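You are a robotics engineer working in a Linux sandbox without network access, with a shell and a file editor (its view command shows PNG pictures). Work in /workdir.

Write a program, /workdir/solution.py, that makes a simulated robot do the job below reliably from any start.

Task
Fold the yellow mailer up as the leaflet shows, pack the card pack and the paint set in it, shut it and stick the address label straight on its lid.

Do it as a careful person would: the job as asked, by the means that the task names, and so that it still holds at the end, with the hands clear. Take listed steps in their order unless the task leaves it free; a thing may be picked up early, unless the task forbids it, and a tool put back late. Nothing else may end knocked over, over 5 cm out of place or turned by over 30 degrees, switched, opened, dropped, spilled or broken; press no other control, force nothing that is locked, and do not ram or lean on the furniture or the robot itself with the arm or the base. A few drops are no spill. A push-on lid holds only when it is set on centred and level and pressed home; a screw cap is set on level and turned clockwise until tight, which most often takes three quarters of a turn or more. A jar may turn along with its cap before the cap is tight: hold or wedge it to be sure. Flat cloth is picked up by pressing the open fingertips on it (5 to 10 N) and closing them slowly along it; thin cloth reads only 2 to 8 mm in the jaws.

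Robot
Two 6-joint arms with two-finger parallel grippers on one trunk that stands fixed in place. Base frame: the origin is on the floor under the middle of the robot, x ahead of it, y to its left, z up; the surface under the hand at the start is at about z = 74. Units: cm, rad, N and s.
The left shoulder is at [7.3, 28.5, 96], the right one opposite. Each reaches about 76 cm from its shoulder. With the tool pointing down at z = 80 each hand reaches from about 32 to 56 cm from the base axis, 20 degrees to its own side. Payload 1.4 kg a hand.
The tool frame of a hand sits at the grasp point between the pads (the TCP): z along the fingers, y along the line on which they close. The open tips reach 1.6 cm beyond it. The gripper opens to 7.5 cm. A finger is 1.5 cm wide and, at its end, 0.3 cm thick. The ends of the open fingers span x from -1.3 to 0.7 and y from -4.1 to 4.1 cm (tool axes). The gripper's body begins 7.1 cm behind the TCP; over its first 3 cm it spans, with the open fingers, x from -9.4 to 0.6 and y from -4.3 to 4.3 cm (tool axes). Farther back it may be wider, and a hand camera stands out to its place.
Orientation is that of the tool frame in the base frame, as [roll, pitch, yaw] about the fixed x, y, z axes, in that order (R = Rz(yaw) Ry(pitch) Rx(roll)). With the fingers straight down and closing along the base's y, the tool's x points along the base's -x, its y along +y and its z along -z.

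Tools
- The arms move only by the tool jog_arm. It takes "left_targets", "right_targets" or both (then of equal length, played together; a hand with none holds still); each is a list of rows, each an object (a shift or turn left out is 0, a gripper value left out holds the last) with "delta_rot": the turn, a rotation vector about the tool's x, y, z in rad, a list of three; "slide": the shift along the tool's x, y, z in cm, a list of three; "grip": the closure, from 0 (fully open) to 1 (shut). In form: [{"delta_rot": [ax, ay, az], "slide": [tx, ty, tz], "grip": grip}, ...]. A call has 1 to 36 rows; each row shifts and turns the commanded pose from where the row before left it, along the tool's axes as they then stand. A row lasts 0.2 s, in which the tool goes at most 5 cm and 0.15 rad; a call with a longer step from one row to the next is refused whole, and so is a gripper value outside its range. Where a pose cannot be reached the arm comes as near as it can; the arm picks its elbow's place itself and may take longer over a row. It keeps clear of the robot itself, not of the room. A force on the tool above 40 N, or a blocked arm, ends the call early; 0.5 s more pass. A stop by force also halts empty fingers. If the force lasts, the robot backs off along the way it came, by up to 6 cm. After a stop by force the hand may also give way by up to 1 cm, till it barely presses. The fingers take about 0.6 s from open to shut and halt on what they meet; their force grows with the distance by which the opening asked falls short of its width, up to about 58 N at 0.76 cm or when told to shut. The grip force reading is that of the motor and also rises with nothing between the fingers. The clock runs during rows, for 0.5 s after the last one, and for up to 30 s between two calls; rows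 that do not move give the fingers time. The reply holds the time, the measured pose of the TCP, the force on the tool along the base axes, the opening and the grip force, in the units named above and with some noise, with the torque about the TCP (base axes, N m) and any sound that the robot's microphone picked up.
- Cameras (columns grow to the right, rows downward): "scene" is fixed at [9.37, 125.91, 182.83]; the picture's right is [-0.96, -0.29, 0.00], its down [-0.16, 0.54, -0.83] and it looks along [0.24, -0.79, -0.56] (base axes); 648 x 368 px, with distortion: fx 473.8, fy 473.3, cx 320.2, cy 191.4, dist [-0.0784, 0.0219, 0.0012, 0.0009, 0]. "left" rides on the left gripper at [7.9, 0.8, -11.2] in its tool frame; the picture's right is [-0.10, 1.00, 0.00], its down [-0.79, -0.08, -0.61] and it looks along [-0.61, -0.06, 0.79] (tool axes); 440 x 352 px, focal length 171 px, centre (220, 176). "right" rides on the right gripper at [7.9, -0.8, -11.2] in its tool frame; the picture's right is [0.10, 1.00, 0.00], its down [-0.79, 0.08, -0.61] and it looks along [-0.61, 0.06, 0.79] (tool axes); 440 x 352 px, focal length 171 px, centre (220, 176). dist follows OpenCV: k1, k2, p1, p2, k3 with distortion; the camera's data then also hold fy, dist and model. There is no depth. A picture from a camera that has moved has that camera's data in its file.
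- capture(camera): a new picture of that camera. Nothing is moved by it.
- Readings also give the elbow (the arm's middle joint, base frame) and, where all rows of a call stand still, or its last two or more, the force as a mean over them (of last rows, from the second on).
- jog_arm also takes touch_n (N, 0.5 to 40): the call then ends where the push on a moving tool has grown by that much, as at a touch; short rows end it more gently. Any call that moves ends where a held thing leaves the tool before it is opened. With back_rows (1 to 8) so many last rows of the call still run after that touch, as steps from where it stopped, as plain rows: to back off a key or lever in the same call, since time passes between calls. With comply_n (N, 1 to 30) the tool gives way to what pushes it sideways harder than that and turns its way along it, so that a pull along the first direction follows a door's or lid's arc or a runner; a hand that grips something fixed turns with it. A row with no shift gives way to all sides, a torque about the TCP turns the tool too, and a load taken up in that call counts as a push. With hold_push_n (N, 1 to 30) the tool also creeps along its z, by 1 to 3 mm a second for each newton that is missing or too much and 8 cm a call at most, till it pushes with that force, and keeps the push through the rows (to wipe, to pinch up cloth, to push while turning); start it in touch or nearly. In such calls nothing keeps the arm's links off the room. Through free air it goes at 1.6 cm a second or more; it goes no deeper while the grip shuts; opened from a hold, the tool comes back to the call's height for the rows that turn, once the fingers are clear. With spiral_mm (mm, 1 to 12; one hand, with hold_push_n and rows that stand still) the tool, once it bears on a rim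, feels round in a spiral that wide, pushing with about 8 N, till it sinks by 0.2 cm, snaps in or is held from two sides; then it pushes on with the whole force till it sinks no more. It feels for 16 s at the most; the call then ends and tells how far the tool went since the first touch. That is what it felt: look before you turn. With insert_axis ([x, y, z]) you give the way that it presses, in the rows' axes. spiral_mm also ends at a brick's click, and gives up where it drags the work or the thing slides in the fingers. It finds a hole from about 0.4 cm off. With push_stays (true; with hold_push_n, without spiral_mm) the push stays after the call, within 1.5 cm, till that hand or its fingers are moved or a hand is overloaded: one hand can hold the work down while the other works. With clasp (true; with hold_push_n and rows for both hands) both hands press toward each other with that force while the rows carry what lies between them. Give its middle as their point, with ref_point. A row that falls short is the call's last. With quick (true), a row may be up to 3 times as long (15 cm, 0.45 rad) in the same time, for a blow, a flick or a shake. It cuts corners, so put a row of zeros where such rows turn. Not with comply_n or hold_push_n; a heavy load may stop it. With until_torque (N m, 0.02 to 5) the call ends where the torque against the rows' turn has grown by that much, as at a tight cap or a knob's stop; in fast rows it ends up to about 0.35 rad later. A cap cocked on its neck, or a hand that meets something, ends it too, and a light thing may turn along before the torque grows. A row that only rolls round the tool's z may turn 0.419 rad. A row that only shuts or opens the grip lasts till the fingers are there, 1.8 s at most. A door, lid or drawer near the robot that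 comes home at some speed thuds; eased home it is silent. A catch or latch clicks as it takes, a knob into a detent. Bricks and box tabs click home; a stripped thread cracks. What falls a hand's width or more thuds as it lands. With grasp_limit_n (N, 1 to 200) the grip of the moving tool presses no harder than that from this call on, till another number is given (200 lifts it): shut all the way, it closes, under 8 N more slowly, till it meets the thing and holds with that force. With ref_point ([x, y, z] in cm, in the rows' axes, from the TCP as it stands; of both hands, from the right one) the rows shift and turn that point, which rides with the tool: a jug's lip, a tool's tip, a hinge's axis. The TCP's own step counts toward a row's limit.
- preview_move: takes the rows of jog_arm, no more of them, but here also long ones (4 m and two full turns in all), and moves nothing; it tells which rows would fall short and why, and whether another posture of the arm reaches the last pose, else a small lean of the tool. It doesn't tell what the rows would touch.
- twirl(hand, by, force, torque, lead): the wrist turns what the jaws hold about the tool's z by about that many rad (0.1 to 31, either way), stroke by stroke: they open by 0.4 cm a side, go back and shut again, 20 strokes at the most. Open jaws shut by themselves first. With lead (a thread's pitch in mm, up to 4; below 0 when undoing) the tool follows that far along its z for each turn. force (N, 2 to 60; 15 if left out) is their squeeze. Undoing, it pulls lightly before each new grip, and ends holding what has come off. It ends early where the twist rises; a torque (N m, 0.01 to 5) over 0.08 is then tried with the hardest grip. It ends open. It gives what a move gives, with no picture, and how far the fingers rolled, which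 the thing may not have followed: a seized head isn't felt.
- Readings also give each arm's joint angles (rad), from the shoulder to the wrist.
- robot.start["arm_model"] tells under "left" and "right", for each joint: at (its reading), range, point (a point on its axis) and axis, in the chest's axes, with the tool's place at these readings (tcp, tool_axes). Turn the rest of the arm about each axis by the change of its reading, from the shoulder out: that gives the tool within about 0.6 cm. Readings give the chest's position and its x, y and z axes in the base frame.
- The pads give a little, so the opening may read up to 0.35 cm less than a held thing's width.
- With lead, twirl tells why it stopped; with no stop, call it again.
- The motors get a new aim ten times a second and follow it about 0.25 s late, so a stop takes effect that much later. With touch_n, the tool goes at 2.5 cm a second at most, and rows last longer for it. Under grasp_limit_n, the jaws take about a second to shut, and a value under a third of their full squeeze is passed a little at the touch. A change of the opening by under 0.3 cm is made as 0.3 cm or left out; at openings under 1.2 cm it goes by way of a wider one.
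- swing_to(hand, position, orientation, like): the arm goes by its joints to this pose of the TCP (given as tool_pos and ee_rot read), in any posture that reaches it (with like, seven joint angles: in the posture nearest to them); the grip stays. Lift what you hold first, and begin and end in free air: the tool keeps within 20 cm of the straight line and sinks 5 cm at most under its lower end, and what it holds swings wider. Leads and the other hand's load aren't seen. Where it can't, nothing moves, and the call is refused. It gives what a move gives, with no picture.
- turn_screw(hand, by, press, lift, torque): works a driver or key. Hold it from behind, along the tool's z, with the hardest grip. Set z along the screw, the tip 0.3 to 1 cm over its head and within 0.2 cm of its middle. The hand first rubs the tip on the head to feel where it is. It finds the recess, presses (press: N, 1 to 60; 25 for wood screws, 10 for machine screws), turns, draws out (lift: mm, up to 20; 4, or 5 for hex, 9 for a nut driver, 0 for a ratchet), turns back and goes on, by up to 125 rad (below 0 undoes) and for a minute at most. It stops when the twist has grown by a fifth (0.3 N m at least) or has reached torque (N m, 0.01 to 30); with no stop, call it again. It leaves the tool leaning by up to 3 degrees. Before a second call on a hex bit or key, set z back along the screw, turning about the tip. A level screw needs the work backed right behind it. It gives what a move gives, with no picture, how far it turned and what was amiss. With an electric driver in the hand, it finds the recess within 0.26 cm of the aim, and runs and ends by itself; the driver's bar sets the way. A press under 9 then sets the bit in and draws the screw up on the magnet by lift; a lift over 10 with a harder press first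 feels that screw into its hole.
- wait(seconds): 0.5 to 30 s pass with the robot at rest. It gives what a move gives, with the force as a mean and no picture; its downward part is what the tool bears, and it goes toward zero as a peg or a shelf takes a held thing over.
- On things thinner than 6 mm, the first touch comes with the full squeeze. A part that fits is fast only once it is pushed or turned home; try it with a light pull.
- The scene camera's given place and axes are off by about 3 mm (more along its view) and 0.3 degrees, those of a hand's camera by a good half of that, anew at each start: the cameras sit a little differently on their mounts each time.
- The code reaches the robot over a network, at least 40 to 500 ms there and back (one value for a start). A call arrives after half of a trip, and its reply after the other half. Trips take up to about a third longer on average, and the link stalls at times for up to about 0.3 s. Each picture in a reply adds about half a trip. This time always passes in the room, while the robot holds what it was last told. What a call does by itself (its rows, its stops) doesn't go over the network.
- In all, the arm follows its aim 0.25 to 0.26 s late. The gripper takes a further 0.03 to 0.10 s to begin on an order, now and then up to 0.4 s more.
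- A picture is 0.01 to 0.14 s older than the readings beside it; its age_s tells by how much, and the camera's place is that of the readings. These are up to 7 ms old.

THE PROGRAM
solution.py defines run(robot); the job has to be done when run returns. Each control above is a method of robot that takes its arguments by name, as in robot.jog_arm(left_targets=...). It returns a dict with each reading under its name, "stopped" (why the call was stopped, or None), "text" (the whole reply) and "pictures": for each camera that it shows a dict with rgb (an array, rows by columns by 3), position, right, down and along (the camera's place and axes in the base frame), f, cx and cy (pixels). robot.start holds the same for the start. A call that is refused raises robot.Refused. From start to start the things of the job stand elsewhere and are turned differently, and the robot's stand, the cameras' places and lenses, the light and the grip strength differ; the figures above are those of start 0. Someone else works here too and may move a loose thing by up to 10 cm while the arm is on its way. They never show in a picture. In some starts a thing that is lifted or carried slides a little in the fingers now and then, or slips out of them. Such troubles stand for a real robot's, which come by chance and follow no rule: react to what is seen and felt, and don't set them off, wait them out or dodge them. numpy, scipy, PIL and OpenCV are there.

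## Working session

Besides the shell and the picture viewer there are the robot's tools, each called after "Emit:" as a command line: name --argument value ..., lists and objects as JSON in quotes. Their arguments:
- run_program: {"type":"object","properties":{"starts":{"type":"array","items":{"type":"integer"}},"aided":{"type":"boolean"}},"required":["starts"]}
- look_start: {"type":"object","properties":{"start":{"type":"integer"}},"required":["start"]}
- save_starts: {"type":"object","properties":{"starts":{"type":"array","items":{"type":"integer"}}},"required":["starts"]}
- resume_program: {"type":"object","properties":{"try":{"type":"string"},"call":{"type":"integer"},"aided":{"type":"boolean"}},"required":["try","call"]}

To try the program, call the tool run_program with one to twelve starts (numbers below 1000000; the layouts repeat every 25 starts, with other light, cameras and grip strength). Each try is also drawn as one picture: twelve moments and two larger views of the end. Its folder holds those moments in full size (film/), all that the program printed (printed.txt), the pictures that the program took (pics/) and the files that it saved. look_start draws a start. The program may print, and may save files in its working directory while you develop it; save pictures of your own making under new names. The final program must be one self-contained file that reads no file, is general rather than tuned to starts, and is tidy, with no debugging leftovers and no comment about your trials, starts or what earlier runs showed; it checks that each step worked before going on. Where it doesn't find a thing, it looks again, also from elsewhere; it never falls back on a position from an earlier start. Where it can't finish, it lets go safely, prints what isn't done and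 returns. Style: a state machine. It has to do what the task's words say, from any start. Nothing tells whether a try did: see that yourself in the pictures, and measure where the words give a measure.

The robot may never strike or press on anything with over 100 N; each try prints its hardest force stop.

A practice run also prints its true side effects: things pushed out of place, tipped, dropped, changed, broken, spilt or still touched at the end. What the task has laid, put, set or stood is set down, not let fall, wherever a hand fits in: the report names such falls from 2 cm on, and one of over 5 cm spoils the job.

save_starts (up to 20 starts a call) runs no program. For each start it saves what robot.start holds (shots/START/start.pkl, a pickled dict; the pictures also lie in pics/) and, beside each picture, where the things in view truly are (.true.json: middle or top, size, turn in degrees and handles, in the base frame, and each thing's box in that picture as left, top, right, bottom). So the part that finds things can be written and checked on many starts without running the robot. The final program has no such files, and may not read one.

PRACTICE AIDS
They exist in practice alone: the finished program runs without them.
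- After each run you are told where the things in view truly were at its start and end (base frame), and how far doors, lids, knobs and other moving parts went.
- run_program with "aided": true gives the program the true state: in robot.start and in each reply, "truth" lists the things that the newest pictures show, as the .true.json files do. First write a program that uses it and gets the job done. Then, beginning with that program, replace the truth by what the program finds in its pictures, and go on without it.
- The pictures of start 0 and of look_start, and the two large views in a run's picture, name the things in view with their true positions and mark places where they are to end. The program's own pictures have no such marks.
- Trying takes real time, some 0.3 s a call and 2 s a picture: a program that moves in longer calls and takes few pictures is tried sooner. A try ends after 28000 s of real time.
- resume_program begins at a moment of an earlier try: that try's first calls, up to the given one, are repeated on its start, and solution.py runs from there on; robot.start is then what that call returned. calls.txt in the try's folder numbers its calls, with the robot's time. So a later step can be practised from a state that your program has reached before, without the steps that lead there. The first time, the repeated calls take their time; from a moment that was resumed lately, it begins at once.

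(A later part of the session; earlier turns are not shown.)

View /workdir/v/a.png

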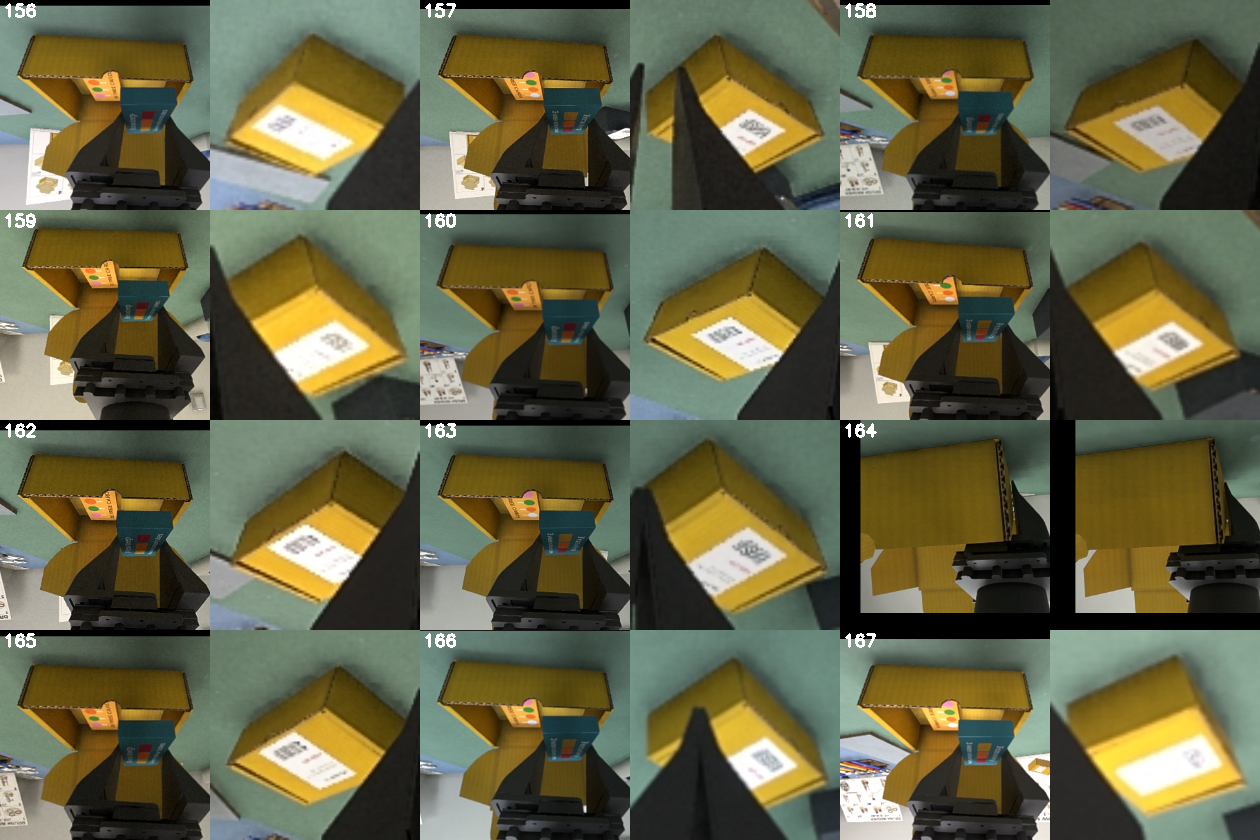

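```bash
cd /workdir && cat src/g_job.py
```

```text
# ---------------------------------------------------------------- the job

RIGHT, LEFT = 1, -1
FIRST, SECOND = 1, -1
ROOMY, DRAG_EFFORT, IMPOSSIBLE = 4, 4, 1000
HANDLES = ['front', *product(('inner', 'back ear'), (RIGHT, LEFT))]


class Job(Labeller):
    """The states of the job. Each does nothing that is done already, and raises Trouble if it did not work."""

    first = None    # the side that is folded first

    def angle(self, name):
        return self.mailer.angles[name]

    def hand_at(self, side):
        """The hand next to a side of the mailer."""
        return self.hands[-side]

    def park_both(self):
        for hand in sorted(self.hands.values(), key=lambda hand: -hand.pose[2, 3]):
            self.park(hand)

    # -- getting ready

    def find_mailer(self):
        self.park_both()
        views = [self.view(self.shoot(hand)) for hand in self.hands.values()] + [self.scene_view()]
        self.mailer = search(views, Mailer(np.eye(4)), list(product((30, 40, 50), (-15, -5, 5, 15))), range(0, 360, 20))
        shapes = apply(self.mailer.frames, CORNERS)
        area = sum(view.total(view.clear, shapes) for view in views)
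        self.expect(silhouette(views, self.mailer) > 0.3 * area + 500, 'the flat mailer is not to be seen')

    def calibrate(self):
        """Picture the flat mailer from high up, map the table, then go on from lower down."""
        shots = [self.shoot(hand) for hand in self.hands.values()]
        for count, height, passes in ((3, 14, (True, False)), (7, 5, (True, False))):
            for hand in self.hands.values():
                self.tour(hand, count, height, shots)
            shots += [self.shoot(hand) for hand in self.hands.values()]
            self.expect(self.fit_arms(shots, passes) > 0.8, 'the mailer moved while it was being measured')
            self.survey()
            self.park_both()

    def place_mailer(self, phase):
        """Drag the mailer to where the states of a phase have most room, unless they have enough where it is."""
        if self.angle('lid') > 45:
            return
        stay = Rehearsal(self, self.mailer.place).effort(phase) + ROOMY * max(self.setbacks - 1, 0)
        stay += 20 * self.crowding(self.mailer.place, -0.5)
        if stay < ROOMY:
            return
        efforts = [(stay - DRAG_EFFORT, None)]
        for place in self.work_places():
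            efforts.append((Rehearsal(self, place).effort(phase), place))
            if sum(effort < IMPOSSIBLE for effort, _ in efforts) > 4:
                break
        least, goal = min(efforts, key=lambda pair: pair[0])
        if goal is None:
            return
        for attempt in range(1, 9):
            self.free_hands()
            self.drag(self.slide_path(goal))
            miss = max(distance(self.mailer.place, goal) / vec(1, 0.05))
            if miss < 0.9 or miss < 3.5 and Rehearsal(self, self.mailer.place).effort(phase) < least + 1.5 * attempt:
                return
        raise Trouble('the mailer does not follow')

    def drag(self, path):
        """Pull the mailer along a path by the flap that serves best."""
        costs = {}
        for name in HANDLES:
            flat = self.angle(name) < FLIPPED - 4
            if name in self.locked and name != 'front' or flat and not self.imagine(self.mailer, self.plan_flip, name):
                continue
            way = self.imagine(self.mailer.but({name: FLIPPED}) if flat else self.mailer, self.plan_drag, name, path)
            if way:
                costs[name] = way.cost + 0.7 * flat
                if costs[name] < 3:
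                    break
        self.expect(costs, 'no flap to drag the mailer by')
        name = min(costs, key=costs.get)
        self.loosen(name)
        way = self.plan_drag(name, path)
        self.pinch(name, way)
        self.lead(way.hand, way.settings[-1], press=1)
        self.relax(way.hand, [name], 1)
        self.let_go(way.hand)
        self.look(thorough=True)

    # -- folding

    def loosen(self, name):
        """Get a flap's edge off the table."""
        if self.angle(name) < FLIPPED - 4:
            way = self.plan_flip(name)
            self.arrive(way)
            for dip in (5.5, 8, 4, 4.7):
                self.flip(name, way, dip)
                self.look(thorough=True)
                if self.angle(name) >= FLIPPED - 4:
                    return
            raise Trouble('a flap does not come off the table')

    def crease(self, name):
        """Bend a flap well past upright, so that it stays half up."""
        if self.angle(name) < 50:
            self.loosen(name)
            goals = (120, 110, 100) if name == 'front' else (140, 132, 124, 116)
            way = self.plan_pinch(name, self.hands.values(), ALONG[kind(name)][:2 + (name != 'front')],
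                                  [[{name: angle}] for angle in goals])
            self.pinch(name, way)
            self.lead(way.hand, way.settings[-1], press=5.5)
            self.relax(way.hand, [name], 3)
            self.let_go(way.hand)
            self.look(thorough=True)
            self.expect(self.angle(name) > 42, 'a flap has not taken its crease')

    def push_up(self, name, side, angle, spot, wanted, usual):
        """Sweep a flap round until it stays at the wanted angle, or nearly; `usual` is how a sweep leaves the flaps."""
        hand = self.hand_at(side)
        for _ in range(2):
            if self.angle(name) < wanted and name not in self.locked:
                self.sweep(name, self.steadied(hand, self.plan_sweep, name, hand, angle, spot))
                self.bent.update(usual)
                self.mailer = self.mailer.but(usual)
                if kind(name) == 'wing':
                    self.lift_off(self.other(hand))
                    self.park_both()
                self.look(thorough=True)
        self.expect(self.angle(name) > wanted - 8, 'a flap does not stay up')

    def stand_front(self):
        """Also settles which side is folded first: the one that leaves the nearer hand to hoist the back wall."""
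        if self.first is None:
            side = RIGHT if apply(self.mailer.place, 9 * Y)[1] > 0 else LEFT
            usual = {'front': 83, ('front ear', RIGHT): -8, ('front ear', LEFT): -8}
            self.push_up('front', side, 162, (-4 * side, 4.8), 81, usual)
            self.first = side

    def fold_ears(self, which):
        side = which * self.first
        front, back = ('front ear', side), ('back ear', side)
        if self.angle(('outer', side)) < 35:
            self.push_up(front, side, 148, (-1.6 * side, 4), 79, {front: 87})
            self.push_up(back, side, 152, (0, 4), 80, {back: 87})

    def raise_side(self, which):
        side = which * self.first
        hand, outer, inner = self.hand_at(side), ('outer', side), ('inner', side)
        if self.angle(outer) < 35:
            stories = [[{outer: 48, inner: angle - 48}, {outer: 96, inner: angle - 96}] for angle in (120, 108, 96)]
            slants = side * vec(0, 12, 25, 35, 45)
            way = self.steadied(hand, self.plan_pinch, inner, [hand], (0, 2, -2), stories, 2.4, slants)
            self.pinch(inner, way)
            self.lead(hand, way.settings[-1])
            self.relax(hand, [outer, inner])
            self.let_go(hand)
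            self.look(thorough=True)
            self.expect(self.angle(outer) >= 35, 'a side wall does not stay up')

    def plan_hoist(self, side):
        """A pinch on a back ear that raises the back wall by a stage, or from half way up to the top."""
        now = self.angle('back')
        goals = [95] if now > 15 else []
        goals += [angle for angle in (87, 79, 71, 62, 54) if (now + 15) / 0.58 < angle < now + 65]
        return self.plan_pinch(('back ear', side), [self.hand_at(side)], (side, 0), [[{'back': angle}] for angle in goals],
                               2.8, -side * vec(0, 10, 20, 30, 40, 50))

    def raise_back(self):
        """One hand holds the front wall upright; the other hoists the back wall by its ear, and keeps hold."""
        if self.locked:
            return
        side = -self.first
        hand, helper, ear = self.hand_at(side), self.hand_at(-side), ('back ear', side)
        self.lift_off(hand)
        brace = self.plan_pinch('front', [helper], [5 * side], [[{'front': 89}]], 2.4, side * vec(15, 25))
        self.pinch('front', brace)
        self.lead(helper, brace.settings[-1], press=3)
        self.lead(helper, [{}], press=10)
        for _ in range(6):
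            way = self.plan_hoist(side)
            self.pinch(ear, way)
            if way.settings[-1][0]['back'] > 90:
                break
            self.lead(hand, way.settings[-1], press=3)
            self.relax(hand, ['back', ear], 2)
            self.let_go(hand)
            self.look(thorough=True)
        else:
            raise Trouble('the back wall does not come up')
        self.lead(hand, [{}], press=4)
        self.relax(helper, ['front'], 2)
        self.let_go(helper)
        self.park(helper)
        self.lead(hand, way.settings[-1], press=4)
        self.lead(hand, [{'back': 97}], press=9)
        self.mailer = self.seen = self.mailer.but({'back': 90})

    def roll_side(self, which):
        """Roll a side wall over its ears and click its tabs home; the other hand holds the back wall or the other side."""
        side = which * self.first
        hand, helper = self.hand_at(side), self.hand_at(-side)
        if ('outer', side) in self.locked:
            return
        if which == FIRST:
            self.lead(helper, [{'back': 88}], press=9)
        plan = self.plan_roll if which == FIRST else partial(self.steadied, hand, self.plan_roll)
        self.roll(side, plan(hand, side))
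        self.seat(hand, side)
        parts = ['front', 'back', *product(SIDE_PARTS, [side])]
        self.locked.update(parts)
        self.mailer = self.mailer.but({**dict.fromkeys(parts, 90), 'lid': 0})
        (self.let_go if which == FIRST else self.lift_off)(helper)
        self.hold(hand, hand.target.pose)
        if which == SECOND:
            self.lift_off(hand)
        self.look(thorough=True)

    # -- packing, shutting and labelling

    def in_box(self, name, M):
        return np.all(np.abs(apply(inv(self.mailer.place) @ M, solid(SIZES[name]))[:, :2]) < (9.2, 6.4))

    def pack(self, name):
        if name in self.aboard:
            return
        self.confirm(name)
        if not self.in_box(name, self.things[name]):
            way = self.plan_pack(name)
            self.pick(name, way)
            self.stow(name, way.hand, way.settings[1])
            self.look(thorough=True)
            self.confirm(name)
            self.expect(self.in_box(name, self.things[name]), 'the %s is not in the box' % name)
        self.aboard[name] = inv(self.mailer.place) @ self.things.pop(name)
        self.obstacles.pop(name, None)
        self.astray.discard(name)

    def fold_wing(self, side):
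        if self.angle('lid') < 45:
            self.push_up(('wing', side), side, 156, (side, 4), 86, {('wing', side): 93})

    def fold_tuck(self):
        if self.angle('tuck') < 45:
            self.crease_tuck(self.plan_tuck())
            self.look(thorough=True)
            self.expect(self.angle('tuck') > 40, 'the tuck flap has not taken its crease')

    def shut_lid(self):
        if self.angle('lid') < 82:
            self.shut(self.plan_shut())
            self.park_both()
            self.look(thorough=True)
            self.expect(self.angle('lid') >= 82, 'the lid does not stay shut')
        self.locked.update(NAMES)
        self.mailer = self.seen = self.mailer.but({'lid': 90, 'tuck': 90})

    def stick_label(self):
        if 'label' in self.aboard:
            return
        if not self.carried:
            self.confirm('label')
            if not self.on_lid(self.things['label']):
                self.peel(self.plan_peel())
        if self.carried:
            self.lay()
            self.look()
            self.confirm('label')
        self.expect(self.on_lid(self.things['label']), 'the label is not on the lid')
        self.astray.discard('label')
        self.aboard['label'] = inv(self.mailer.place) @ self.things.pop('label')

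    def on_lid(self, M):
        return distance(M, self.label_spot())[0] < 5

    def press_label(self):
        self.rub(self.plan_rub())
        self.park_both()
        self.things['label'] = self.mailer.place @ self.aboard.pop('label')
        self.look()
        self.stick_label()

    # -- after trouble

    def free_hands(self):
        """Put back goods that are carried, let go of the mailer and park."""
        for hand, (name, grip, source) in list(self.carried.items()):
            if name in GOODS and hand.opening > 3:
                with suppress(Trouble):
                    self.travel(hand, shifted(source, 3.5 * Z))
                    self.set_down(hand, source, grip)
            if name in GOODS and hand in self.carried:
                self.hand_over(hand)
            if name in self.things:
                self.astray.add(name)
        for hand in sorted(self.hands.values(), key=lambda hand: hand.busy is not None):
            with suppress(Trouble):
                if hand.busy is True:
                    self.lift_off(hand)
                elif hand not in self.carried:
                    self.back_out(hand)
        self.park_both()

    def back_out(self, hand):
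        """Open a hand that may have a flap between its fingers, and draw it back; a flap that snaps back kicks the box."""
        held, hold = hand.busy or (None, None)
        if held:
            creases = held, PANELS[held][0]
            if 0.12 < hand.opening < 0.8 and np.all(np.less(distance(hand.pose, self.mailer.flap(held) @ hold), (1.5, 0.2))):
                with suppress(Trouble):
                    self.relax(hand, creases, 2)
            self.mailer = self.mailer.but({name: self.rests[name] for name in creases})
        M, hand.busy = hand.pose, None
        if held or self.clearance(hand, M[None], hand.opening, self.mailer.frames) < 3:
            gape = Target(M, OPEN if hand.opening > 0.8 else 3)
            self.move(hand, Target(M, hand.opening), gape, gape, loose=True, grasp_limit_n=200)
            self.withdraw(hand, M)

    def recover(self):
        self.free_hands()
        if self.table_edge:
            self.locked.discard('lid')
            self.doubts = np.maximum(self.doubts, 12)
            self.look(thorough=True)
            if self.astray:
                for name in list(self.things):
                    self.seek(name, self.things[name])


class Rehearsal(Job):
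    """The job in thought, with the mailer in some place: every move goes as planned."""

    def __init__(self, job, place):
        vars(self).update(deepcopy({**vars(job), 'robot': None, 'views': []}))
        self.costs = [0]
        if place is not job.mailer.place:
            self.mailer = job.mailer.but({'place': place})
            for hand in self.hands.values():
                hand.busy = None

    def effort(self, phase):
        """How cramped the states of a phase are; very much so for each that cannot be reached."""
        for done, (action, *arguments) in enumerate(phase.values()):
            try:
                action(self, *arguments)
            except Trouble:
                return IMPOSSIBLE * (len(phase) - done) + DRAG_EFFORT
        return np.sum(np.maximum(np.subtract(self.costs, 1.5), 0) ** 2)

    def choose(self, *arguments, **options):
        way = super().choose(*arguments, **options)
        self.costs.append(way.cost)
        return way

    def move(self, hand, *targets, **options):
        hand.target = hand.line(targets[-1:], np.inf, np.inf)[-1]
        hand.opening = max(hand.target.opening, CARD)

    def travel(self, hand, goal, opening=None):
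        self.move(hand, Target(goal, opening))

    def notice(self, name, expected=None):
        return expected, True

    def skip(self, *arguments, **options):
        pass

    expect = play = jaws = wait = settle = glance = look = confirm = seat = skip


# The states, phase by phase. After trouble the machine goes back to the start of the phase.
PHASES = {
    'get ready': {
        'find the mailer': (Job.find_mailer,),
        'calibrate the arms': (Job.calibrate,)},
    'crease': {
        'crease the front wall': (Job.crease, 'front'),
        'crease the right back ear': (Job.crease, ('back ear', RIGHT)),
        'crease the left back ear': (Job.crease, ('back ear', LEFT)),
        'crease the right inner wall': (Job.crease, ('inner', RIGHT)),
        'crease the left inner wall': (Job.crease, ('inner', LEFT))},
    'fold the first side': {
        'stand the front wall up': (Job.stand_front,),
        'fold the first ears in': (Job.fold_ears, FIRST),
        'raise the first side wall': (Job.raise_side, FIRST),
        'raise the back wall': (Job.raise_back,),
        'roll the first side wall over': (Job.roll_side, FIRST)},
    'fold the second side': {
        'fold the second ears in': (Job.fold_ears, SECOND),
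        'raise the second side wall': (Job.raise_side, SECOND),
        'roll the second side wall over': (Job.roll_side, SECOND)},
    'pack': {
        'pack the card pack': (Job.pack, 'card pack'),
        'pack the paint set': (Job.pack, 'paint set')},
    'finish': {
        'fold the right wing': (Job.fold_wing, RIGHT),
        'fold the left wing': (Job.fold_wing, LEFT),
        'fold the tuck flap': (Job.fold_tuck,),
        'shut the lid': (Job.shut_lid,),
        'stick the label on': (Job.stick_label,),
        'press the label down': (Job.press_label,)}}
TRIES = 6


def state_table():
    """state: (action and its arguments, next state, state after trouble)."""
    rows = []
    for title, phase in PHASES.items():
        states = {'make room to ' + title: (Job.place_mailer, phase), **phase} if rows else phase
        rows += [(state, action, next(iter(states))) for state, action in states.items()]
    return {state: (action, after[0], back) for (state, action, back), after in zip(rows, rows[1:] + [[None]])}


STATES = state_table()


def work(job, state):
    """Run the machine from a state on. Gives the state that it had to give up in, if any."""
    failures, troubled = Counter(), False
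    while state:
        (action, *arguments), onward, back = STATES[state]
        try:
            if troubled:
                job.recover()
            job.setbacks = max(failures.values(), default=0)
            action(job, *arguments)
            failures[state], state, troubled = 0, onward, False
        except (Trouble, np.linalg.LinAlgError, job.robot.Refused) as error:
            print('Could not %s: %s.' % (state, error))
            failures[state] += 1
            if failures[state] >= TRIES:
                return state
            state, troubled = back, True
    return None


def run(robot):
    job, order = Job(robot), list(STATES)
    stuck = work(job, order[0])
    if stuck:
        with suppress(Trouble, robot.Refused):
            job.free_hands()
        print('Not done: %s.' % ', '.join(order[order.index(stuck):]))
    else:
        print('The mailer is folded, packed, shut and labelled.')
```

```bash
cd /workdir && cat dev/hj.py | head -150; cat dev/mk; cat dev/wing164.py
```

```text
import time
TRUE_NAME={'card pack':'card pack','paint set':'paint set','label':'address label'}
def true_thing(T,n): t=T[TRUE_NAME[n]]; return flat_pose(*t['centre'][:2],t['yaw'],t['centre'][2]-SIZES[n][2]/2)
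def pl(M): return '%.1f %.1f %.0f'%(M[0,3],M[1,3],yaw_of(M))
def dpl(A,B): D=inv(A)@B; return '%.2f %.2f %.1f°'%(D[0,3],D[1,3],yaw_of(D))
CAP=1900; ORACLE=False; RESUME={}; STOP_AT=None
_look=Looker.interpret; _track=track; _fit=Looker.fit_arms; _notice=Looker.notice; _survey=Looker.survey
def _tr(views,mailer,former,spreads):
    cams=[v.camera for v in views]; r=_track(views,mailer,former,spreads); TRACKS.append((cams,mailer.place,dict(mailer.angles),spreads,(agreement(views,r[0]),r[1],dict(former.angles)))); return r
TRACKS=[]
def _lk(self,*beliefs):
    sp=self.robot; TRACKS.clear(); n0=sp.n-len(self.views)-(len(self.views)-2); t0=time.process_time()
    try: _look(self,*beliefs)
    except Trouble:
        if not ORACLE: raise
    finally:
        if TRACKS:
            fresh=[n for n,k in sp.stamp.items() if k>n0]; sp.fresh={n:sp.truth[n] for n in fresh}
            T=sp.mailer(); T=T.but({'place':self.G@T.place}); m=self.mailer; cams,P0,A0,spreads,r=TRACKS[0]; known=[TN[n[14:]] for n in fresh if n[14:] in TN]
            pickle.dump(dict(pics=[v.picture for v in self.views],cams=cams,dark=[v.dark>0 for v in self.views],clear=[v.clear>0 for v in self.views],prior=(P0,A0),spreads=spreads,true=(T.place,T.angles),known=known,tilt=sp.truth['yellow mailer']['tilt'],got=(m.place,m.angles),former=r[2],things=self.things,doubts=[v.doubt for v in self.views]),open('look_%04d.pkl'%sp.n,'wb'))
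            bad=' '.join('%s %.0f>%.0f(%.0f)'%(short(n),A0[n],m.angles[n],T.angles[n]) for n in known if abs(m.angles[n]-T.angles[n])>6 and n not in self.locked)+''.join(' ?%s%.0f'%(short(n),d) for n,d in zip(NAMES,self.doubts) if d>=9)
            print(' LOOK #%d %.0fs cpu%.1f fit %s off %s | %s | ERR %s'%(sp.n,sp.time,time.process_time()-t0,' '.join('%.2f'%t[-1][0] for t in TRACKS),dpl(T.place,m.place),show_angles({n:T.angles[n] for n in NAMES if n in known and n not in self.locked}),bad),'TILT %d'%sp.truth['yellow mailer']['tilt'] if sp.truth['yellow mailer']['tilt']>1 else '')
    if ORACLE: self.mailer=self.seen=Mailer(T.place,{**A0,**{n:T.angles[n] for n in known}}); self.doubts*=0
def _ft(self,shots,passes):
    sp=self.robot; t0=time.process_time()
    pickle.dump(dict(shots=[(s.hand.side,s.q,s.hand.mount,s.picture) for s in shots],errors={s:h.errors for s,h in self.hands.items()},place=self.mailer.place,true=sp.mailer().place,truth=sp.truth),open('cal_%04d.pkl'%sp.n,'wb'))
    r=_fit(self,shots,passes); T=sp.mailer().place; self.G=self.mailer.place@inv(T)
    print(' FIT #%d %.0fs cpu%.0f share %.2f true %s gauge %s'%(sp.n,sp.time,time.process_time()-t0,r,pl(T),dpl(T,self.mailer.place))); return r
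def _nt(self,name,expected=None):
    M,ok=_notice(self,name,expected); sp=self.robot
    if TRUE_NAME[name] in sp.truth:
        T=self.G@true_thing(sp.truth,name)
        pickle.dump(dict(pics=[v.picture for v in self.views[-3:]],cams=[v.camera for v in self.views[-3:]],name=name,true=T,mailer=(self.mailer.place,self.mailer.angles),expected=expected),open('thing_%04d_%s.pkl'%(sp.n,name[0]),'wb'))
        print(' NOTICE #%d'%sp.n,name,ok,'true',pl(T),'z%.1f'%T[2,3],'off',None if M is None else dpl(T,M)+' dz%.1f'%(M[2,3]-T[2,3]),'in box frame',dpl(self.G@sp.mailer().place,T))
    return M,ok
def _sv(self): _survey(self); print(' SURVEY edge',self.table_edge,'far',inv(self.obstacles['leaflet'][0])[0,3]-11)
if not OFFLINE: Looker.interpret=_lk; Looker.fit_arms=_ft; Looker.notice=_nt; Looker.survey=_sv; track=_tr
class Stop(Exception): pass
def _wrap(name,st):
    (action,*args),nxt,back=st
    def act(job,*a):
        if name==STOP_AT or not OFFLINE and job.robot.time>CAP: raise Stop
        if name not in getattr(job,'passed',()) or name.startswith('make'): checkpoint(job,name)
        action(job,*a); flush_efforts(); job.passed=getattr(job,'passed',set())|{name}
    return (act,*args),nxt,back
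STATES={n:_wrap(n,s) for n,s in STATES.items()}
_effort=Rehearsal.effort; EFFORTS=[]
def _ef(self,phase):
    IMAGINING.append(1); P=self.mailer.place
    try: e=_effort(self,phase)
    finally: IMAGINING.pop()
    EFFORTS.append('%.0f %.0f %.0f: %s'%(P[0,3],P[1,3],yaw_of(P),'%.1f'%e if e<999 else 'x%d'%(len(phase)-e//1000))); return e
Rehearsal.effort=_ef
_pm=Job.place_mailer; _slide=Folder.slide_path
def flush_efforts():
    if EFFORTS and not QUIET: print(' EFFORTS',' | '.join(EFFORTS))
    EFFORTS.clear()
def _sp(self,goal):
    flush_efforts(); r=_slide(self,goal)
    if not QUIET: print(' SLIDE',pl(self.mailer.place),'>',pl(goal),len(r))
    return r
Folder.slide_path=_sp
def prepare(job): pass
def run(robot):
    if START in RESUME and robot.start.get('time',1)>0: job,state=restore(robot,*RESUME[START])
    else: job,state=Job(Spy(robot)),next(iter(STATES)); job.G=np.eye(4)
    prepare(job)
    try: undone=work(job,state)
    except Stop: undone='stopped'
    except Exception:
        import traceback; undone='CRASH'; print(traceback.format_exc())
    print('END',undone,'t=%.0f'%job.robot.time); builtins.print('END',undone)

_choose=Folder.choose
QUIET=False; IMAGINING=[]
_imagine=Folder.imagine
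def _im(self,*a):
    IMAGINING.append(1)
    try: return _imagine(self,*a)
    finally: IMAGINING.pop()
Folder.imagine=_im
def eases(self,w,touching,partner):
    P=np.array([k[0] for k in w.keys]); o=self.other(w.hand); p=o.balls(None if o.busy else o.parking) if partner is None else partner
    return np.minimum(w.hand.room(P),self.clearance(w.hand,P,np.array([k[1] for k in w.keys]),np.array([k[2].frames for k in w.keys]),touching,p)),p
def _ch(self,ways,touching,what,partner=None):
    if QUIET or IMAGINING: return _choose(self,ways,touching,what,partner)
    try: w=_choose(self,ways,touching,what,partner)
    except Trouble:
        w=max(ways,key=lambda w:eases(self,w,touching,partner)[0].min()); e,p=eases(self,w,touching,partner); j=int(np.argmin(e)); print('  best',e.round(1),w.hand.name,desc(w.settings),why(self,w.hand,*w.keys[j],touching,p)); raise
    e,p=eases(self,w,touching,partner); j=int(np.argmin(e))
    print(' >',what,w.hand.name,desc(w.settings),'cost %.1f'%w.cost,'k%d'%j,why(self,w.hand,*w.keys[j],touching,p)); return w
def why(self,hand,M,o,m,touching,partner):
    q,mg=inverse(hand.side,M); q=q-hand.errors[:6]; r=np.minimum(q-LIMITS[:,0],LIMITS[:,1]-q); out=[(20*(r.min()-.06),'j%d'%(r.argmin()+1)),(2*mg-1.2,'reach')]
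    C=arm_balls(hand.side,M,o); F=FINGERS
    for n,ob in self.obstacles.items():
        g=outside(ob,C)-RADII
        if n in touching: g[:F]=99
        out.append((g.min(),'%s/%s'%(n,ball(g.argmin()))))
    g=panel_gaps(m.frames,C)-RADII; g[np.array([n in touching for n in NAMES])|('table' in touching)&(m.frames[:,2,2]>.995),:F]=99; a,b=np.unravel_index(g.argmin(),g.shape); out.append((g.min(),'%s/%s'%(short(NAMES[a]),ball(b))))
    out.append((own_gap(C),'own'))
    if partner is not None: out.append(((cdist(C,partner.reshape(-1,3))-RADII[:,None]-np.resize(RADII,partner.size//3)).min()-1,'other'))
    return ' '.join('%s:%.1f'%(n,v) for v,n in sorted(out)[:2])
def ball(i):
    F=2*len(FINGER)
    return 'finger%d'%(i%len(FINGER)) if i<F else 'body' if i<F+10 else 'cam' if i<F+14 else 'link%d'%(i-F-14)
def desc(s):
    if isinstance(s,np.ndarray) and s.shape==(4,4) and abs(s[2,2])>.5: return 'xy %.1f %.1f yaw %.0f tilt %.0f'%(s[0,3],s[1,3],yaw_of(s),np.degrees(np.arccos(abs(s[2,2]))))
    if isinstance(s,np.ndarray) and s.shape==(4,4): return 'at %.1f %.1f slant %.0f f%d'%(s[0,3],s[1,3],np.degrees(np.arctan2(-s[0,2],-s[1,2])),np.sign(np.cross(Z,s[:3,2])@s[:3,0]))
    if isinstance(s,np.ndarray) and s.shape==(3,3): return 'yaw %.0f tilt %.0f'%(yaw_of(s),np.degrees(np.arccos(abs(s[2,2]))))
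    if isinstance(s,np.ndarray) and s.shape==(3,): return '%.1f/%.1f'%tuple(s[:2])
    if isinstance(s,float): return '%.3g'%s
    if isinstance(s,dict): return ' '.join('%s=%.0f'%(short(n),v) for n,v in s.items() if n!='place')
    if isinstance(s,(tuple,list)): return '('+', '.join(desc(x) for x in s)+')'
    return str(s)
Folder.choose=_ch
_route=Arms.route
def _rt(self,hand,goal,opening):
    try: return _route(self,hand,goal,opening)
    except Trouble:
        o=max(opening,hand.target.opening); p=self.other(hand).balls(); qs=[inverse(hand.side,M)[0] for M in (hand.target.pose,goal)]
        print('  NOWAY',hand.name,qs[0],qs[1],hand.target.pose[:3,3],goal[:3,3],'cargo',len(hand.cargo),'|',' | '.join(why(self,hand,chain(hand.side,qs[0]*(1-t)+qs[1]*t)[0],o,self.mailer,[],p) for t in (0,.1,.3,.5,.7,.9,1)),show_angles(self.mailer.angles)); globals()['DBG']=deepcopy({**vars(self),'robot':None,'views':[]}),hand.side,goal,opening; raise
Arms.route=_rt
#!/bin/bash
# mk [extra files]: aided build; mk final: the plain program
cd /workdir
if [ "$1" = final ]; then cat src/[a-g]_*.py > solution.py; else cat src/[a-g]_*.py dev/h.py dev/hj.py "$@" > solution.py; fi
python3 -c "import ast;ast.parse(open('solution.py').read())"
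import sys,glob,json,pickle,numpy as np,cv2
sys.path.insert(0,'/workdir')
from solution import *
RUN='/workdir/runs/082_start164/pics/'
def pic(n):
    f=glob.glob(RUN+'%03d_*.png'%n)[0]; d=json.load(open(f[:-3]+'json')); d['rgb']=cv2.imread(f)[...,::-1].copy(); return f.split('_')[-1][:-4],d
class R:
    start=pickle.load(open(sorted(glob.glob('/workdir/shots/*/start.pkl'))[0],'rb'))
    def capture(self,camera): return {'pictures':{camera:self.next}}
r=R(); job=Job(r); H={'left':job.hands[1],'right':job.hands[-1]}
def shot(n):
    s,d=pic(n); r.next=d; return job.shoot(H[s])
ns=[int(f.split('/')[-1][:3]) for f in sorted(glob.glob(RUN+'0[0-7]*_[lr]*.png'))]
ns=[n for n in ns if 2<n<72]
job.mailer=Mailer(flat_pose(48.9,-10.4,-113))
shots=[shot(n) for n in ns]
v=[job.view(s) for s in shots[:2]]; job.mailer=search(v,job.mailer,[(48.9,-10.4)],[-113])
print(len(shots),job.fit_arms(shots,(True,False,False)),job.mailer.place[:2,3],yaw_of(job.mailer.place))
pickle.dump((job.hands[1].errors,job.hands[-1].errors),open('/tmp/err164.pkl','wb'))
base={'front':90,'back':90,('outer',-1):90,('rim',-1):90,('inner',-1):90,('front ear',-1):90,('back ear',-1):90}
def fit(nn,ang,place):
    views=[job.view(shot(n)) for n in nn]
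    m=Mailer(place,{**base,**ang}); m=search(views,m,[place[:2,3]],[yaw_of(place)])
    sp=np.array([20 if n in ang else 1 for n in NAMES],float)
    g,d=track(views,m,m,sp)
    print(nn,'%.1f %.1f %.0f'%(*g.place[:2,3],yaw_of(g.place)),'agree %.2f'%agreement(views,g),' '.join('%s=%.0f(%.0f)'%(n if isinstance(n,str) else n[0],g.angles[n],d[NAMES.index(n)]) for n in ang))
    return g
P=flat_pose(40.5,-2.4,-88); W=('wing',1); O=('outer',1); I=('inner',1); F=('front ear',1); B=('back ear',1)
for nn,ang in [((541,543),{W:5,O:0,I:75,F:30,B:75,'lid':0}),((547,),{W:5,O:0,I:75,F:30,B:75,'lid':0}),((555,560),{W:5,O:0,I:75,F:87,B:87,'lid':0}),((565,570),{W:5,O:0,I:75,F:87,B:87,'lid':0}),
               ((582,585),{W:5,O:50,I:40,F:87,B:87,'lid':0}),((601,604),{W:20,O:50,I:30,F:87,B:87,'lid':0}),((608,613),{W:20,O:50,I:30,F:87,B:87,'lid':0}),((629,632),{W:30,O:50,I:30,F:87,B:87,'lid':0})]:
    P=fit(nn,ang,P).place
```

```bash
cd /workdir && grep -n "def spreads" -B60 -A75 src/c_watch.py | head -220
```

```text
35-        return Shot(hand, inverse(hand.side, camera_of(picture) @ inv(hand.mount))[0], picture)
36-
37-    @staticmethod
38-    def view(shot):
39-        hand = shot.hand
40-        load, doubt = (hand.load, (0.012, 0.35)) if hand.target.push.any() else (0, (0.004, 0.1))
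41-        return View(shot.picture, camera_pose(hand.side, shot.q, hand.errors, hand.mount, load), doubt)
42-
43-    def scene_view(self):
44-        picture = self.robot.capture(camera='scene')['pictures']['scene']
45-        return View(picture, camera_of(picture), (0.01, 1.0))
46-
47-    def viewpoints(self, hand, points, height, xs, ys):
48-        """Free tool poses over a stretch of the table, and the share of some points that the camera sees from each."""
49-        draw = self.random.uniform
50-        poses = np.array([tip_at(aim(vec(draw(-0.1, 1), draw(-0.9, 0.4) * hand.side, -1), turn(Z, draw(-100, 100)) @ -X),
51-                                 (draw(*xs), draw(*sorted(ys)), TABLE + height + draw(0, 4))) for _ in range(500)])
52-        poses = poses[hand.room(poses) > 2]
53-        self.expect(len(poses), 'nowhere to look from')
54-        partner = self.other(hand).balls()
55-        poses = poses[self.clearance(hand, poses, 0, self.mailer.frames, partner=partner) > 3.5]
56-        self.expect(len(poses), 'nowhere to look from')
57-        right, down, ahead = np.moveaxis(apply(np.linalg.inv(poses @ hand.mount), points), -1, 0)
58-        shown = (np.abs(right) < 1.15 * ahead) & (np.abs(down) < 0.9 * ahead) & ((down < 0) | (np.abs(right) > 0.7 * ahead))
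59-        for row, eye in zip(shown, (poses @ hand.mount)[:, :3, 3]):
60-            rays = np.linspace(points, eye, 10)[1:].reshape(-1, 3)
61-            row &= in_sight(self.mailer, eye, points) & np.all((cdist(rays, partner) > RADII + 0.5).all(1).reshape(9, -1), 0)
62-        return poses, shown.mean(1)
63-
64-    # -- calibrating on the flat mailer
65-
66-    def tour(self, hand, count, height, shots):
67-        """Add pictures of the mailer from postures unlike those of the pictures so far."""
68-        corners = apply(self.mailer.frames, CORNERS[:, :4]).reshape(-1, 3)
69-        poses, shares = self.viewpoints(hand, corners, height, (30, 52), (-6 * hand.side, 20 * hand.side))
70-        poses, weights = poses[shares >= min(0.5, np.median(shares))], vec(1.5, 1.5, 1.5, 1, 1, 0.7)
71-        for _ in range(count):
72-            used = [shot.q * weights for shot in shots if shot.hand is hand]
73-            self.travel(hand, poses[cdist(inverse(hand.side, poses)[0] * weights, used).min(1).argmax()], 0)
74-            shots.append(self.shoot(hand))
75-        self.park(hand)
76-
77-    def fit_arms(self, shots, passes):
78-        """Calibrate both arms. Gives the share of the pictures that agree with the result."""
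79-        for rough in passes:
80-            sightings = [sighting(shot.hand.side, shot.q, shot.hand.mount, self.view(shot), self.mailer, rough)
81-                         for shot in shots]
82-            sightings = [s for s in sightings if s]
83-            self.expect(len(sightings) > 0.6 * len(shots), 'the mailer does not lie where it did')
84-            errors = {side: hand.errors for side, hand in self.hands.items()}
85-            place, errors, misfits = fit_errors(sightings, self.mailer.place, errors)
86-            self.mailer = self.seen = Mailer(place)
87-            for side, hand in self.hands.items():
88-                hand.errors = errors[side]
89-                hand.target = hand.target._replace(pose=true_pose(side, hand.wanted_q, hand.errors))
90-        self.views = [self.view(shot) for shot in shots]
91-        return np.sum(misfits < 3) / len(shots)
92-
93-    # -- the mailer
94-
95:    def spreads(self):
96-        """How far each flap may be from where it is expected; one that is locked or was never bent stays so."""
97-        def spread(name, doubt):
98-            if name in self.locked:
99-                return 1
100-            if kind(name) in ('base', 'rim'):
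101-                return 0.1
102-            if {'lid': 'tuck' if self.locked else 'back'}.get(name, name) not in self.bent:
103-                return 1
104-            return max(8 if abs(self.mailer.angles[name] - self.seen.angles[name]) > 3 else 5, min(doubt, 20))
105-
106-        return np.array([spread(*pair) for pair in zip(NAMES, self.doubts)])
107-
108-    def glance(self, hand):
109-        """A view from a hand that takes no notice of the goods or the label."""
110-        view = self.view(self.shoot(hand))
111-        poses = [*self.things.items(), *((name, self.mailer.place @ M) for name, M in self.aboard.items()),
112-                 *((name, hand.pose @ inv(grip)) for hand, (name, grip, _) in self.carried.items())]
113-        shapes = [apply(M, solid(SIZES[name] + vec(0.8, 0.8, 0.3))) for name, M in poses
114-                  if name != 'label' or M[2, 3] < TABLE + LID_TOP + 0.5]
115-        view.ignore(np.reshape(shapes, (-1, 8, 3)))
116-        return view
117-
118-    def interpret(self, guess, former, spreads):
119-        """Update the mailer from the last pictures, seeking round about if it does not fit them."""
120-        def follow(start):
121-            mailer, doubts = track(self.views, start, former, spreads)
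122-            return Fit(mailer, doubts, agreement(self.views, mailer), overlap(self.views, mailer))
123-
124-        fit = follow(guess)
125-        if fit.edges < 0.15 and fit.outline < 0.85:
126-            spots = guess.place[:2, 3] + list(product((-7, 0, 7), repeat=2))
127-            other = follow(search(self.views, guess, spots, yaw_of(guess.place) + vec(-30, -15, 0, 15, 30)))
128-            if other.outline > fit.outline + (-0.03 if other.edges > max(fit.edges + 0.1, 0.1) else 0.1):
129-                fit = other
130-        self.expect(fit.outline > 0.5, 'the mailer does not look as it should')
131-        self.mailer, self.seen, self.doubts = fit.mailer, fit.mailer, fit.doubts
132-
133-    def look(self, thorough=False):
134-        """Update the map from both hands' cameras; if `thorough`, look again while a flap's angle is in doubt."""
135-        beliefs = self.mailer, self.seen, self.spreads()
136-        self.views = [self.glance(hand) for hand in self.hands.values()]
137-        self.interpret(*beliefs)
138-        for name, M in self.things.items():
139-            share = presence(self.views, name, self.mailer, M)
140-            if share is not None and share < 0.12:
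141-                self.astray.add(name)
142-        for _ in range(2 * thorough):
143-            if self.doubts.max() < 9:
144-                return
145-            name = NAMES[self.doubts.argmax()]
146-            index = NAMES.index(name)
147-            points = np.vstack([apply(self.mailer.but({name: state.angles[name]}).frames[index], MARK[OWNER == index][::5])
148-                                for state in (self.mailer, *beliefs[:2])])
149-            self.views.append(self.peek(points, [hand for hand in self.hands.values() if not hand.busy], 9))
150-            self.interpret(*beliefs)
151-
152-    def peek(self, points, hands, height):
153-        """Go with one of some hands to where its camera sees most of some points."""
154-        (x, y, _), options = points.mean(0), []
155-        for hand in hands:
156-            with suppress(Trouble):
157-                poses, shares = self.viewpoints(hand, points, height, (min(x, 48) - 9, x + 12), (y - 16, y + 16))
158-                far = np.linalg.norm((poses @ hand.mount)[:, :3, 3] - points.mean(0), axis=1)
159-                way = np.linalg.norm(poses[:, :3, 3] - hand.pose[:3, 3], axis=1)
160-                merits = shares - np.abs(far - 20) / 60 - 0.3 * poses[:, 2, 2] - way / 200
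161-                options.append((merits.max(), hand, poses[merits.argmax()]))
162-        self.expect(options, 'nowhere to look from')
163-        _, hand, M = max(options, key=lambda option: option[0])
164-        self.travel(hand, M, 0)
165-        return self.glance(hand)
166-
167-    # -- the goods and the label
168-
169-    def levels(self, name, point):
170-        """Heights of what a thing might lie on at a point, the likeliest first."""
```

```bash
cd /workdir && grep -n "^def track" -B75 -A50 src/c_see.py | head -180; cat runs/082_start164/printed.txt
```

```text
244-    misses = offsets[best] + np.clip((c - a) / (4 * np.maximum(2 * b - a - c, 1e-3)), -0.5, 0.5)
245-    slopes = np.stack([np.sum((view.project(edges.points + 0.1 * axis) - edges.pixels) * edges.normals, 1) * 10
246-                       for axis in (X, Y, Z)], 1)
247-    noise = np.hypot(0.5, np.where(ON_CREASE < 0, 0.06, 0.15) * np.linalg.norm(slopes, axis=1))
248-    weights = ramp(b / level[rows, best], 0.06, 0.3) * (card * clear)[rows, best] * edges.length / 16 / noise ** 2
249-    weights /= 1 + (misses / np.maximum(2 * noise, reach / 3)) ** 2
250-    used = weights > 0
251-    return OWNER[used], edges.points[used], misses[used], slopes[used], weights[used]
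252-
253-
254-def snap(views, mailer, spreads, slide, reaches):
255-    """Fit the mailer, and the cameras within their doubt, to the edges. Also gives the fit's information matrix."""
256-    prior = np.r_[0.1 * slide, slide, slide, np.radians(spreads), np.repeat([view.doubt for view in views], 3)]
257-    total, first = np.zeros(len(prior)), 3 + len(NAMES)
258-    for reach in reaches:
259-        flaps = mailer.frames @ CREASES
260-        normal, pull = np.diag(prior ** -2.0), -total / prior ** 2
261-        for i, view in enumerate(views):
262-            owners, points, misses, slopes, weights = match(view, mailer, reach)
263-            R, eye = view.camera[:3, :3], view.camera[:3, 3]
264-            J = np.zeros((len(points), len(prior)))
265-            J[:, :3] = np.c_[np.cross(points - mailer.place[:3, 3], slopes)[:, 2], slopes[:, :2]]
266-            J[:, 3:first] = CARRIES.T[owners] * np.sum(
267-                np.cross(points[:, None] - flaps[:, :3, 3], slopes[:, None]) * flaps[:, :3, 0], -1)
268-            J[:, first + 6 * i:][:, :6] = -np.c_[np.cross(points - eye, slopes) @ R, slopes @ R]
269-            normal, pull = normal + J.T * weights @ J, pull + J.T @ (weights * misses)
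270-        x = np.linalg.solve(normal, pull)
271-        total += x
272-        place = flat_pose(*mailer.place[:2, 3] + x[1:3], yaw_of(mailer.place) + np.degrees(x[0]))
273-        mailer = Mailer(place, {name: mailer.angles[name] + np.degrees(d) for name, d in zip(NAMES, x[3:])})
274-        for view, change in zip(views, x[first:].reshape(-1, 6)):
275-            view.camera = view.camera @ twist(change)
276-    return mailer, normal
277-
278-
279-def silhouette(views, mailer):
280-    shapes = apply(mailer.frames, CORNERS)
281-    return sum(view.total(view.card_votes, shapes) for view in views)
282-
283-
284-def best_place(score, spots, yaws, step):
285-    """The highest scoring (x, y, yaw), sought from the best of some spots for each of some yaws."""
286-    starts = [max(((*spot, yaw) for spot in spots), key=score) for yaw in yaws]
287-    tops = sorted((climb(score, x, (step, step, 8), 2) for x in starts), key=lambda found: found[1])[-3:]
288-    return max((climb(score, x, (step / 4, step / 4, 2), 3) for x, _ in tops), key=lambda found: found[1])
289-
290-
291-def search(views, mailer, spots, yaws):
292-    """The mailer in the place where its outline covers most card and least else."""
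293-    x, _ = best_place(lambda x: silhouette(views, mailer.but({'place': flat_pose(*x)})), spots, yaws, 3)
294-    return mailer.but({'place': flat_pose(*x)})
295-
296-
297-def agreement(views, mailer):
298-    """How well pictures bear out the mailer's edges; about 0.4 when it is right."""
299-    found, possible = support(views, [mailer], slice(None))
300-    return found[0] / (possible[0] + 60)
301-
302-
303-def overlap(views, mailer):
304-    """The share of card within the mailer's outline, less its share just outside; about 0.9 when it is right."""
305-    sums = np.array([(50.0, 50), (0, 50)])
306-    for view in views:
307-        _, card, clear = view.halves
308-        inside = (paint(view, mailer.frames, np.ones(len(NAMES)))[0] > 0).astype(np.uint8)
309-        masks = inside, cv2.dilate(inside, np.ones((21, 21))) - inside
310-        sums += [(np.sum(mask * clear * card), np.sum(mask * clear)) for mask in masks]
311-    return np.subtract(*sums[:, 0] / sums[:, 1])
312-
313-
314-def locate(views, mailer, spreads, reaches):
315-    """The mailer in the place that its edges show; its flaps may be off by their spreads, but stay as they are."""
316-    return mailer.but({'place': snap(views, mailer, np.minimum(spreads, 8), 1.0, reaches)[0].place})
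317-
318-
319:def track(views, mailer, former, spreads):
320-    """The mailer as pictures show it, and the doubt left in each flap's angle, from a guess and its former state."""
321-    cameras, guesses, doubts = [view.camera for view in views], [], np.zeros(len(NAMES))
322-
323-    def misplaced(x):
324-        return mailer.but({'place': mailer.place @ flat_pose(*x, 0)})
325-
326-    shift = climb(lambda x: silhouette(views, misplaced(x)) - 30 * x @ (x * (1, 1, 0.1)), np.zeros(3), (1, 1, 3), 3)[0]
327-    for guess in [mailer] + [misplaced(shift)] * int(np.abs(shift * (1, 1, 0.3)).max() > 0.4):
328-        for view, camera in zip(views, cameras):
329-            view.camera = camera
330-        guess = locate(views, guess, spreads, (12, 8, 5, 4))
331-        guesses.append((agreement(views, guess), guess, [view.camera for view in views]))
332-    _, guess, fitted = max(guesses, key=lambda found: found[0])
333-    for _ in range(3):
334-        for view, camera in zip(views, fitted):
335-            view.camera = camera
336-        before = guess
337-        for index, name in enumerate(NAMES):
338-            if spreads[index] > 3:
339-                angle, doubts[index] = scan(views, guess, name, mailer.angles[name], former.angles[name], spreads[index])
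340-                guess = guess.but({name: angle})
341-        if max(abs(guess.angles[name] - before.angles[name]) for name in NAMES) < 7:
342-            break
343-        for view, camera in zip(views, cameras):
344-            view.camera = camera
345-        guess = locate(views, guess, np.minimum(spreads, 4), (10, 7, 5, 4))
346-        fitted = [view.camera for view in views]
347-    return guess, doubts
348-
349-
350-def find_camera(view, mailer, rough):
351-    """Correct a camera's pose by the mailer as it is known. Gives the information matrix of that pose."""
352-    start, view.doubt = view.camera, (0.1, 3)
353-
354-    def score(x):
355-        view.camera = start @ twist(np.r_[x, 0, 0, 0])
356-        return view.total(view.card_votes, apply(mailer.frames, CORNERS))
357-
358-    if rough:
359-        score(climb(score, np.zeros(3), (0.04, 0.04, 0.04), 3)[0])
360-    return snap([view], mailer, np.full(len(NAMES), 0.01), 0.001, (16, 12, 8, 5, 3, 3, 3)[0 if rough else 2:])[1][-6:, -6:]
361-
362-
363-# ---------------------------------------------------------------- calibrating the arms
364-
365-# A hand's joints, and its camera's mount, pose in the mailer's frame and that pose's weights.
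366-Sighting = namedtuple('Sighting', 'side q mount camera weights')
367-ERROR_SPREADS = np.r_[[0.05] * 6, [0.003] * 3, [0.15] * 3, [0.01] * 3, [0.4] * 3, 0.001, 0.001, 0.001, 0.003, 0.004, 0.003]
368-
369-
Could not raise the back wall: the mailer has moved.
Could not roll the second side wall over: the card does not give way.
Could not roll the second side wall over: the card does not give way.
Could not roll the second side wall over: the card does not give way.
Could not roll the second side wall over: the card does not give way.
Could not roll the second side wall over: the card does not give way.
Could not roll the second side wall over: the card does not give way.
Not done: roll the second side wall over, make room to pack, pack the card pack, pack the paint set, make room to finish, fold the right wing, fold the left wing, fold the tuck flap, shut the lid, stick the label on, press the label down.
```

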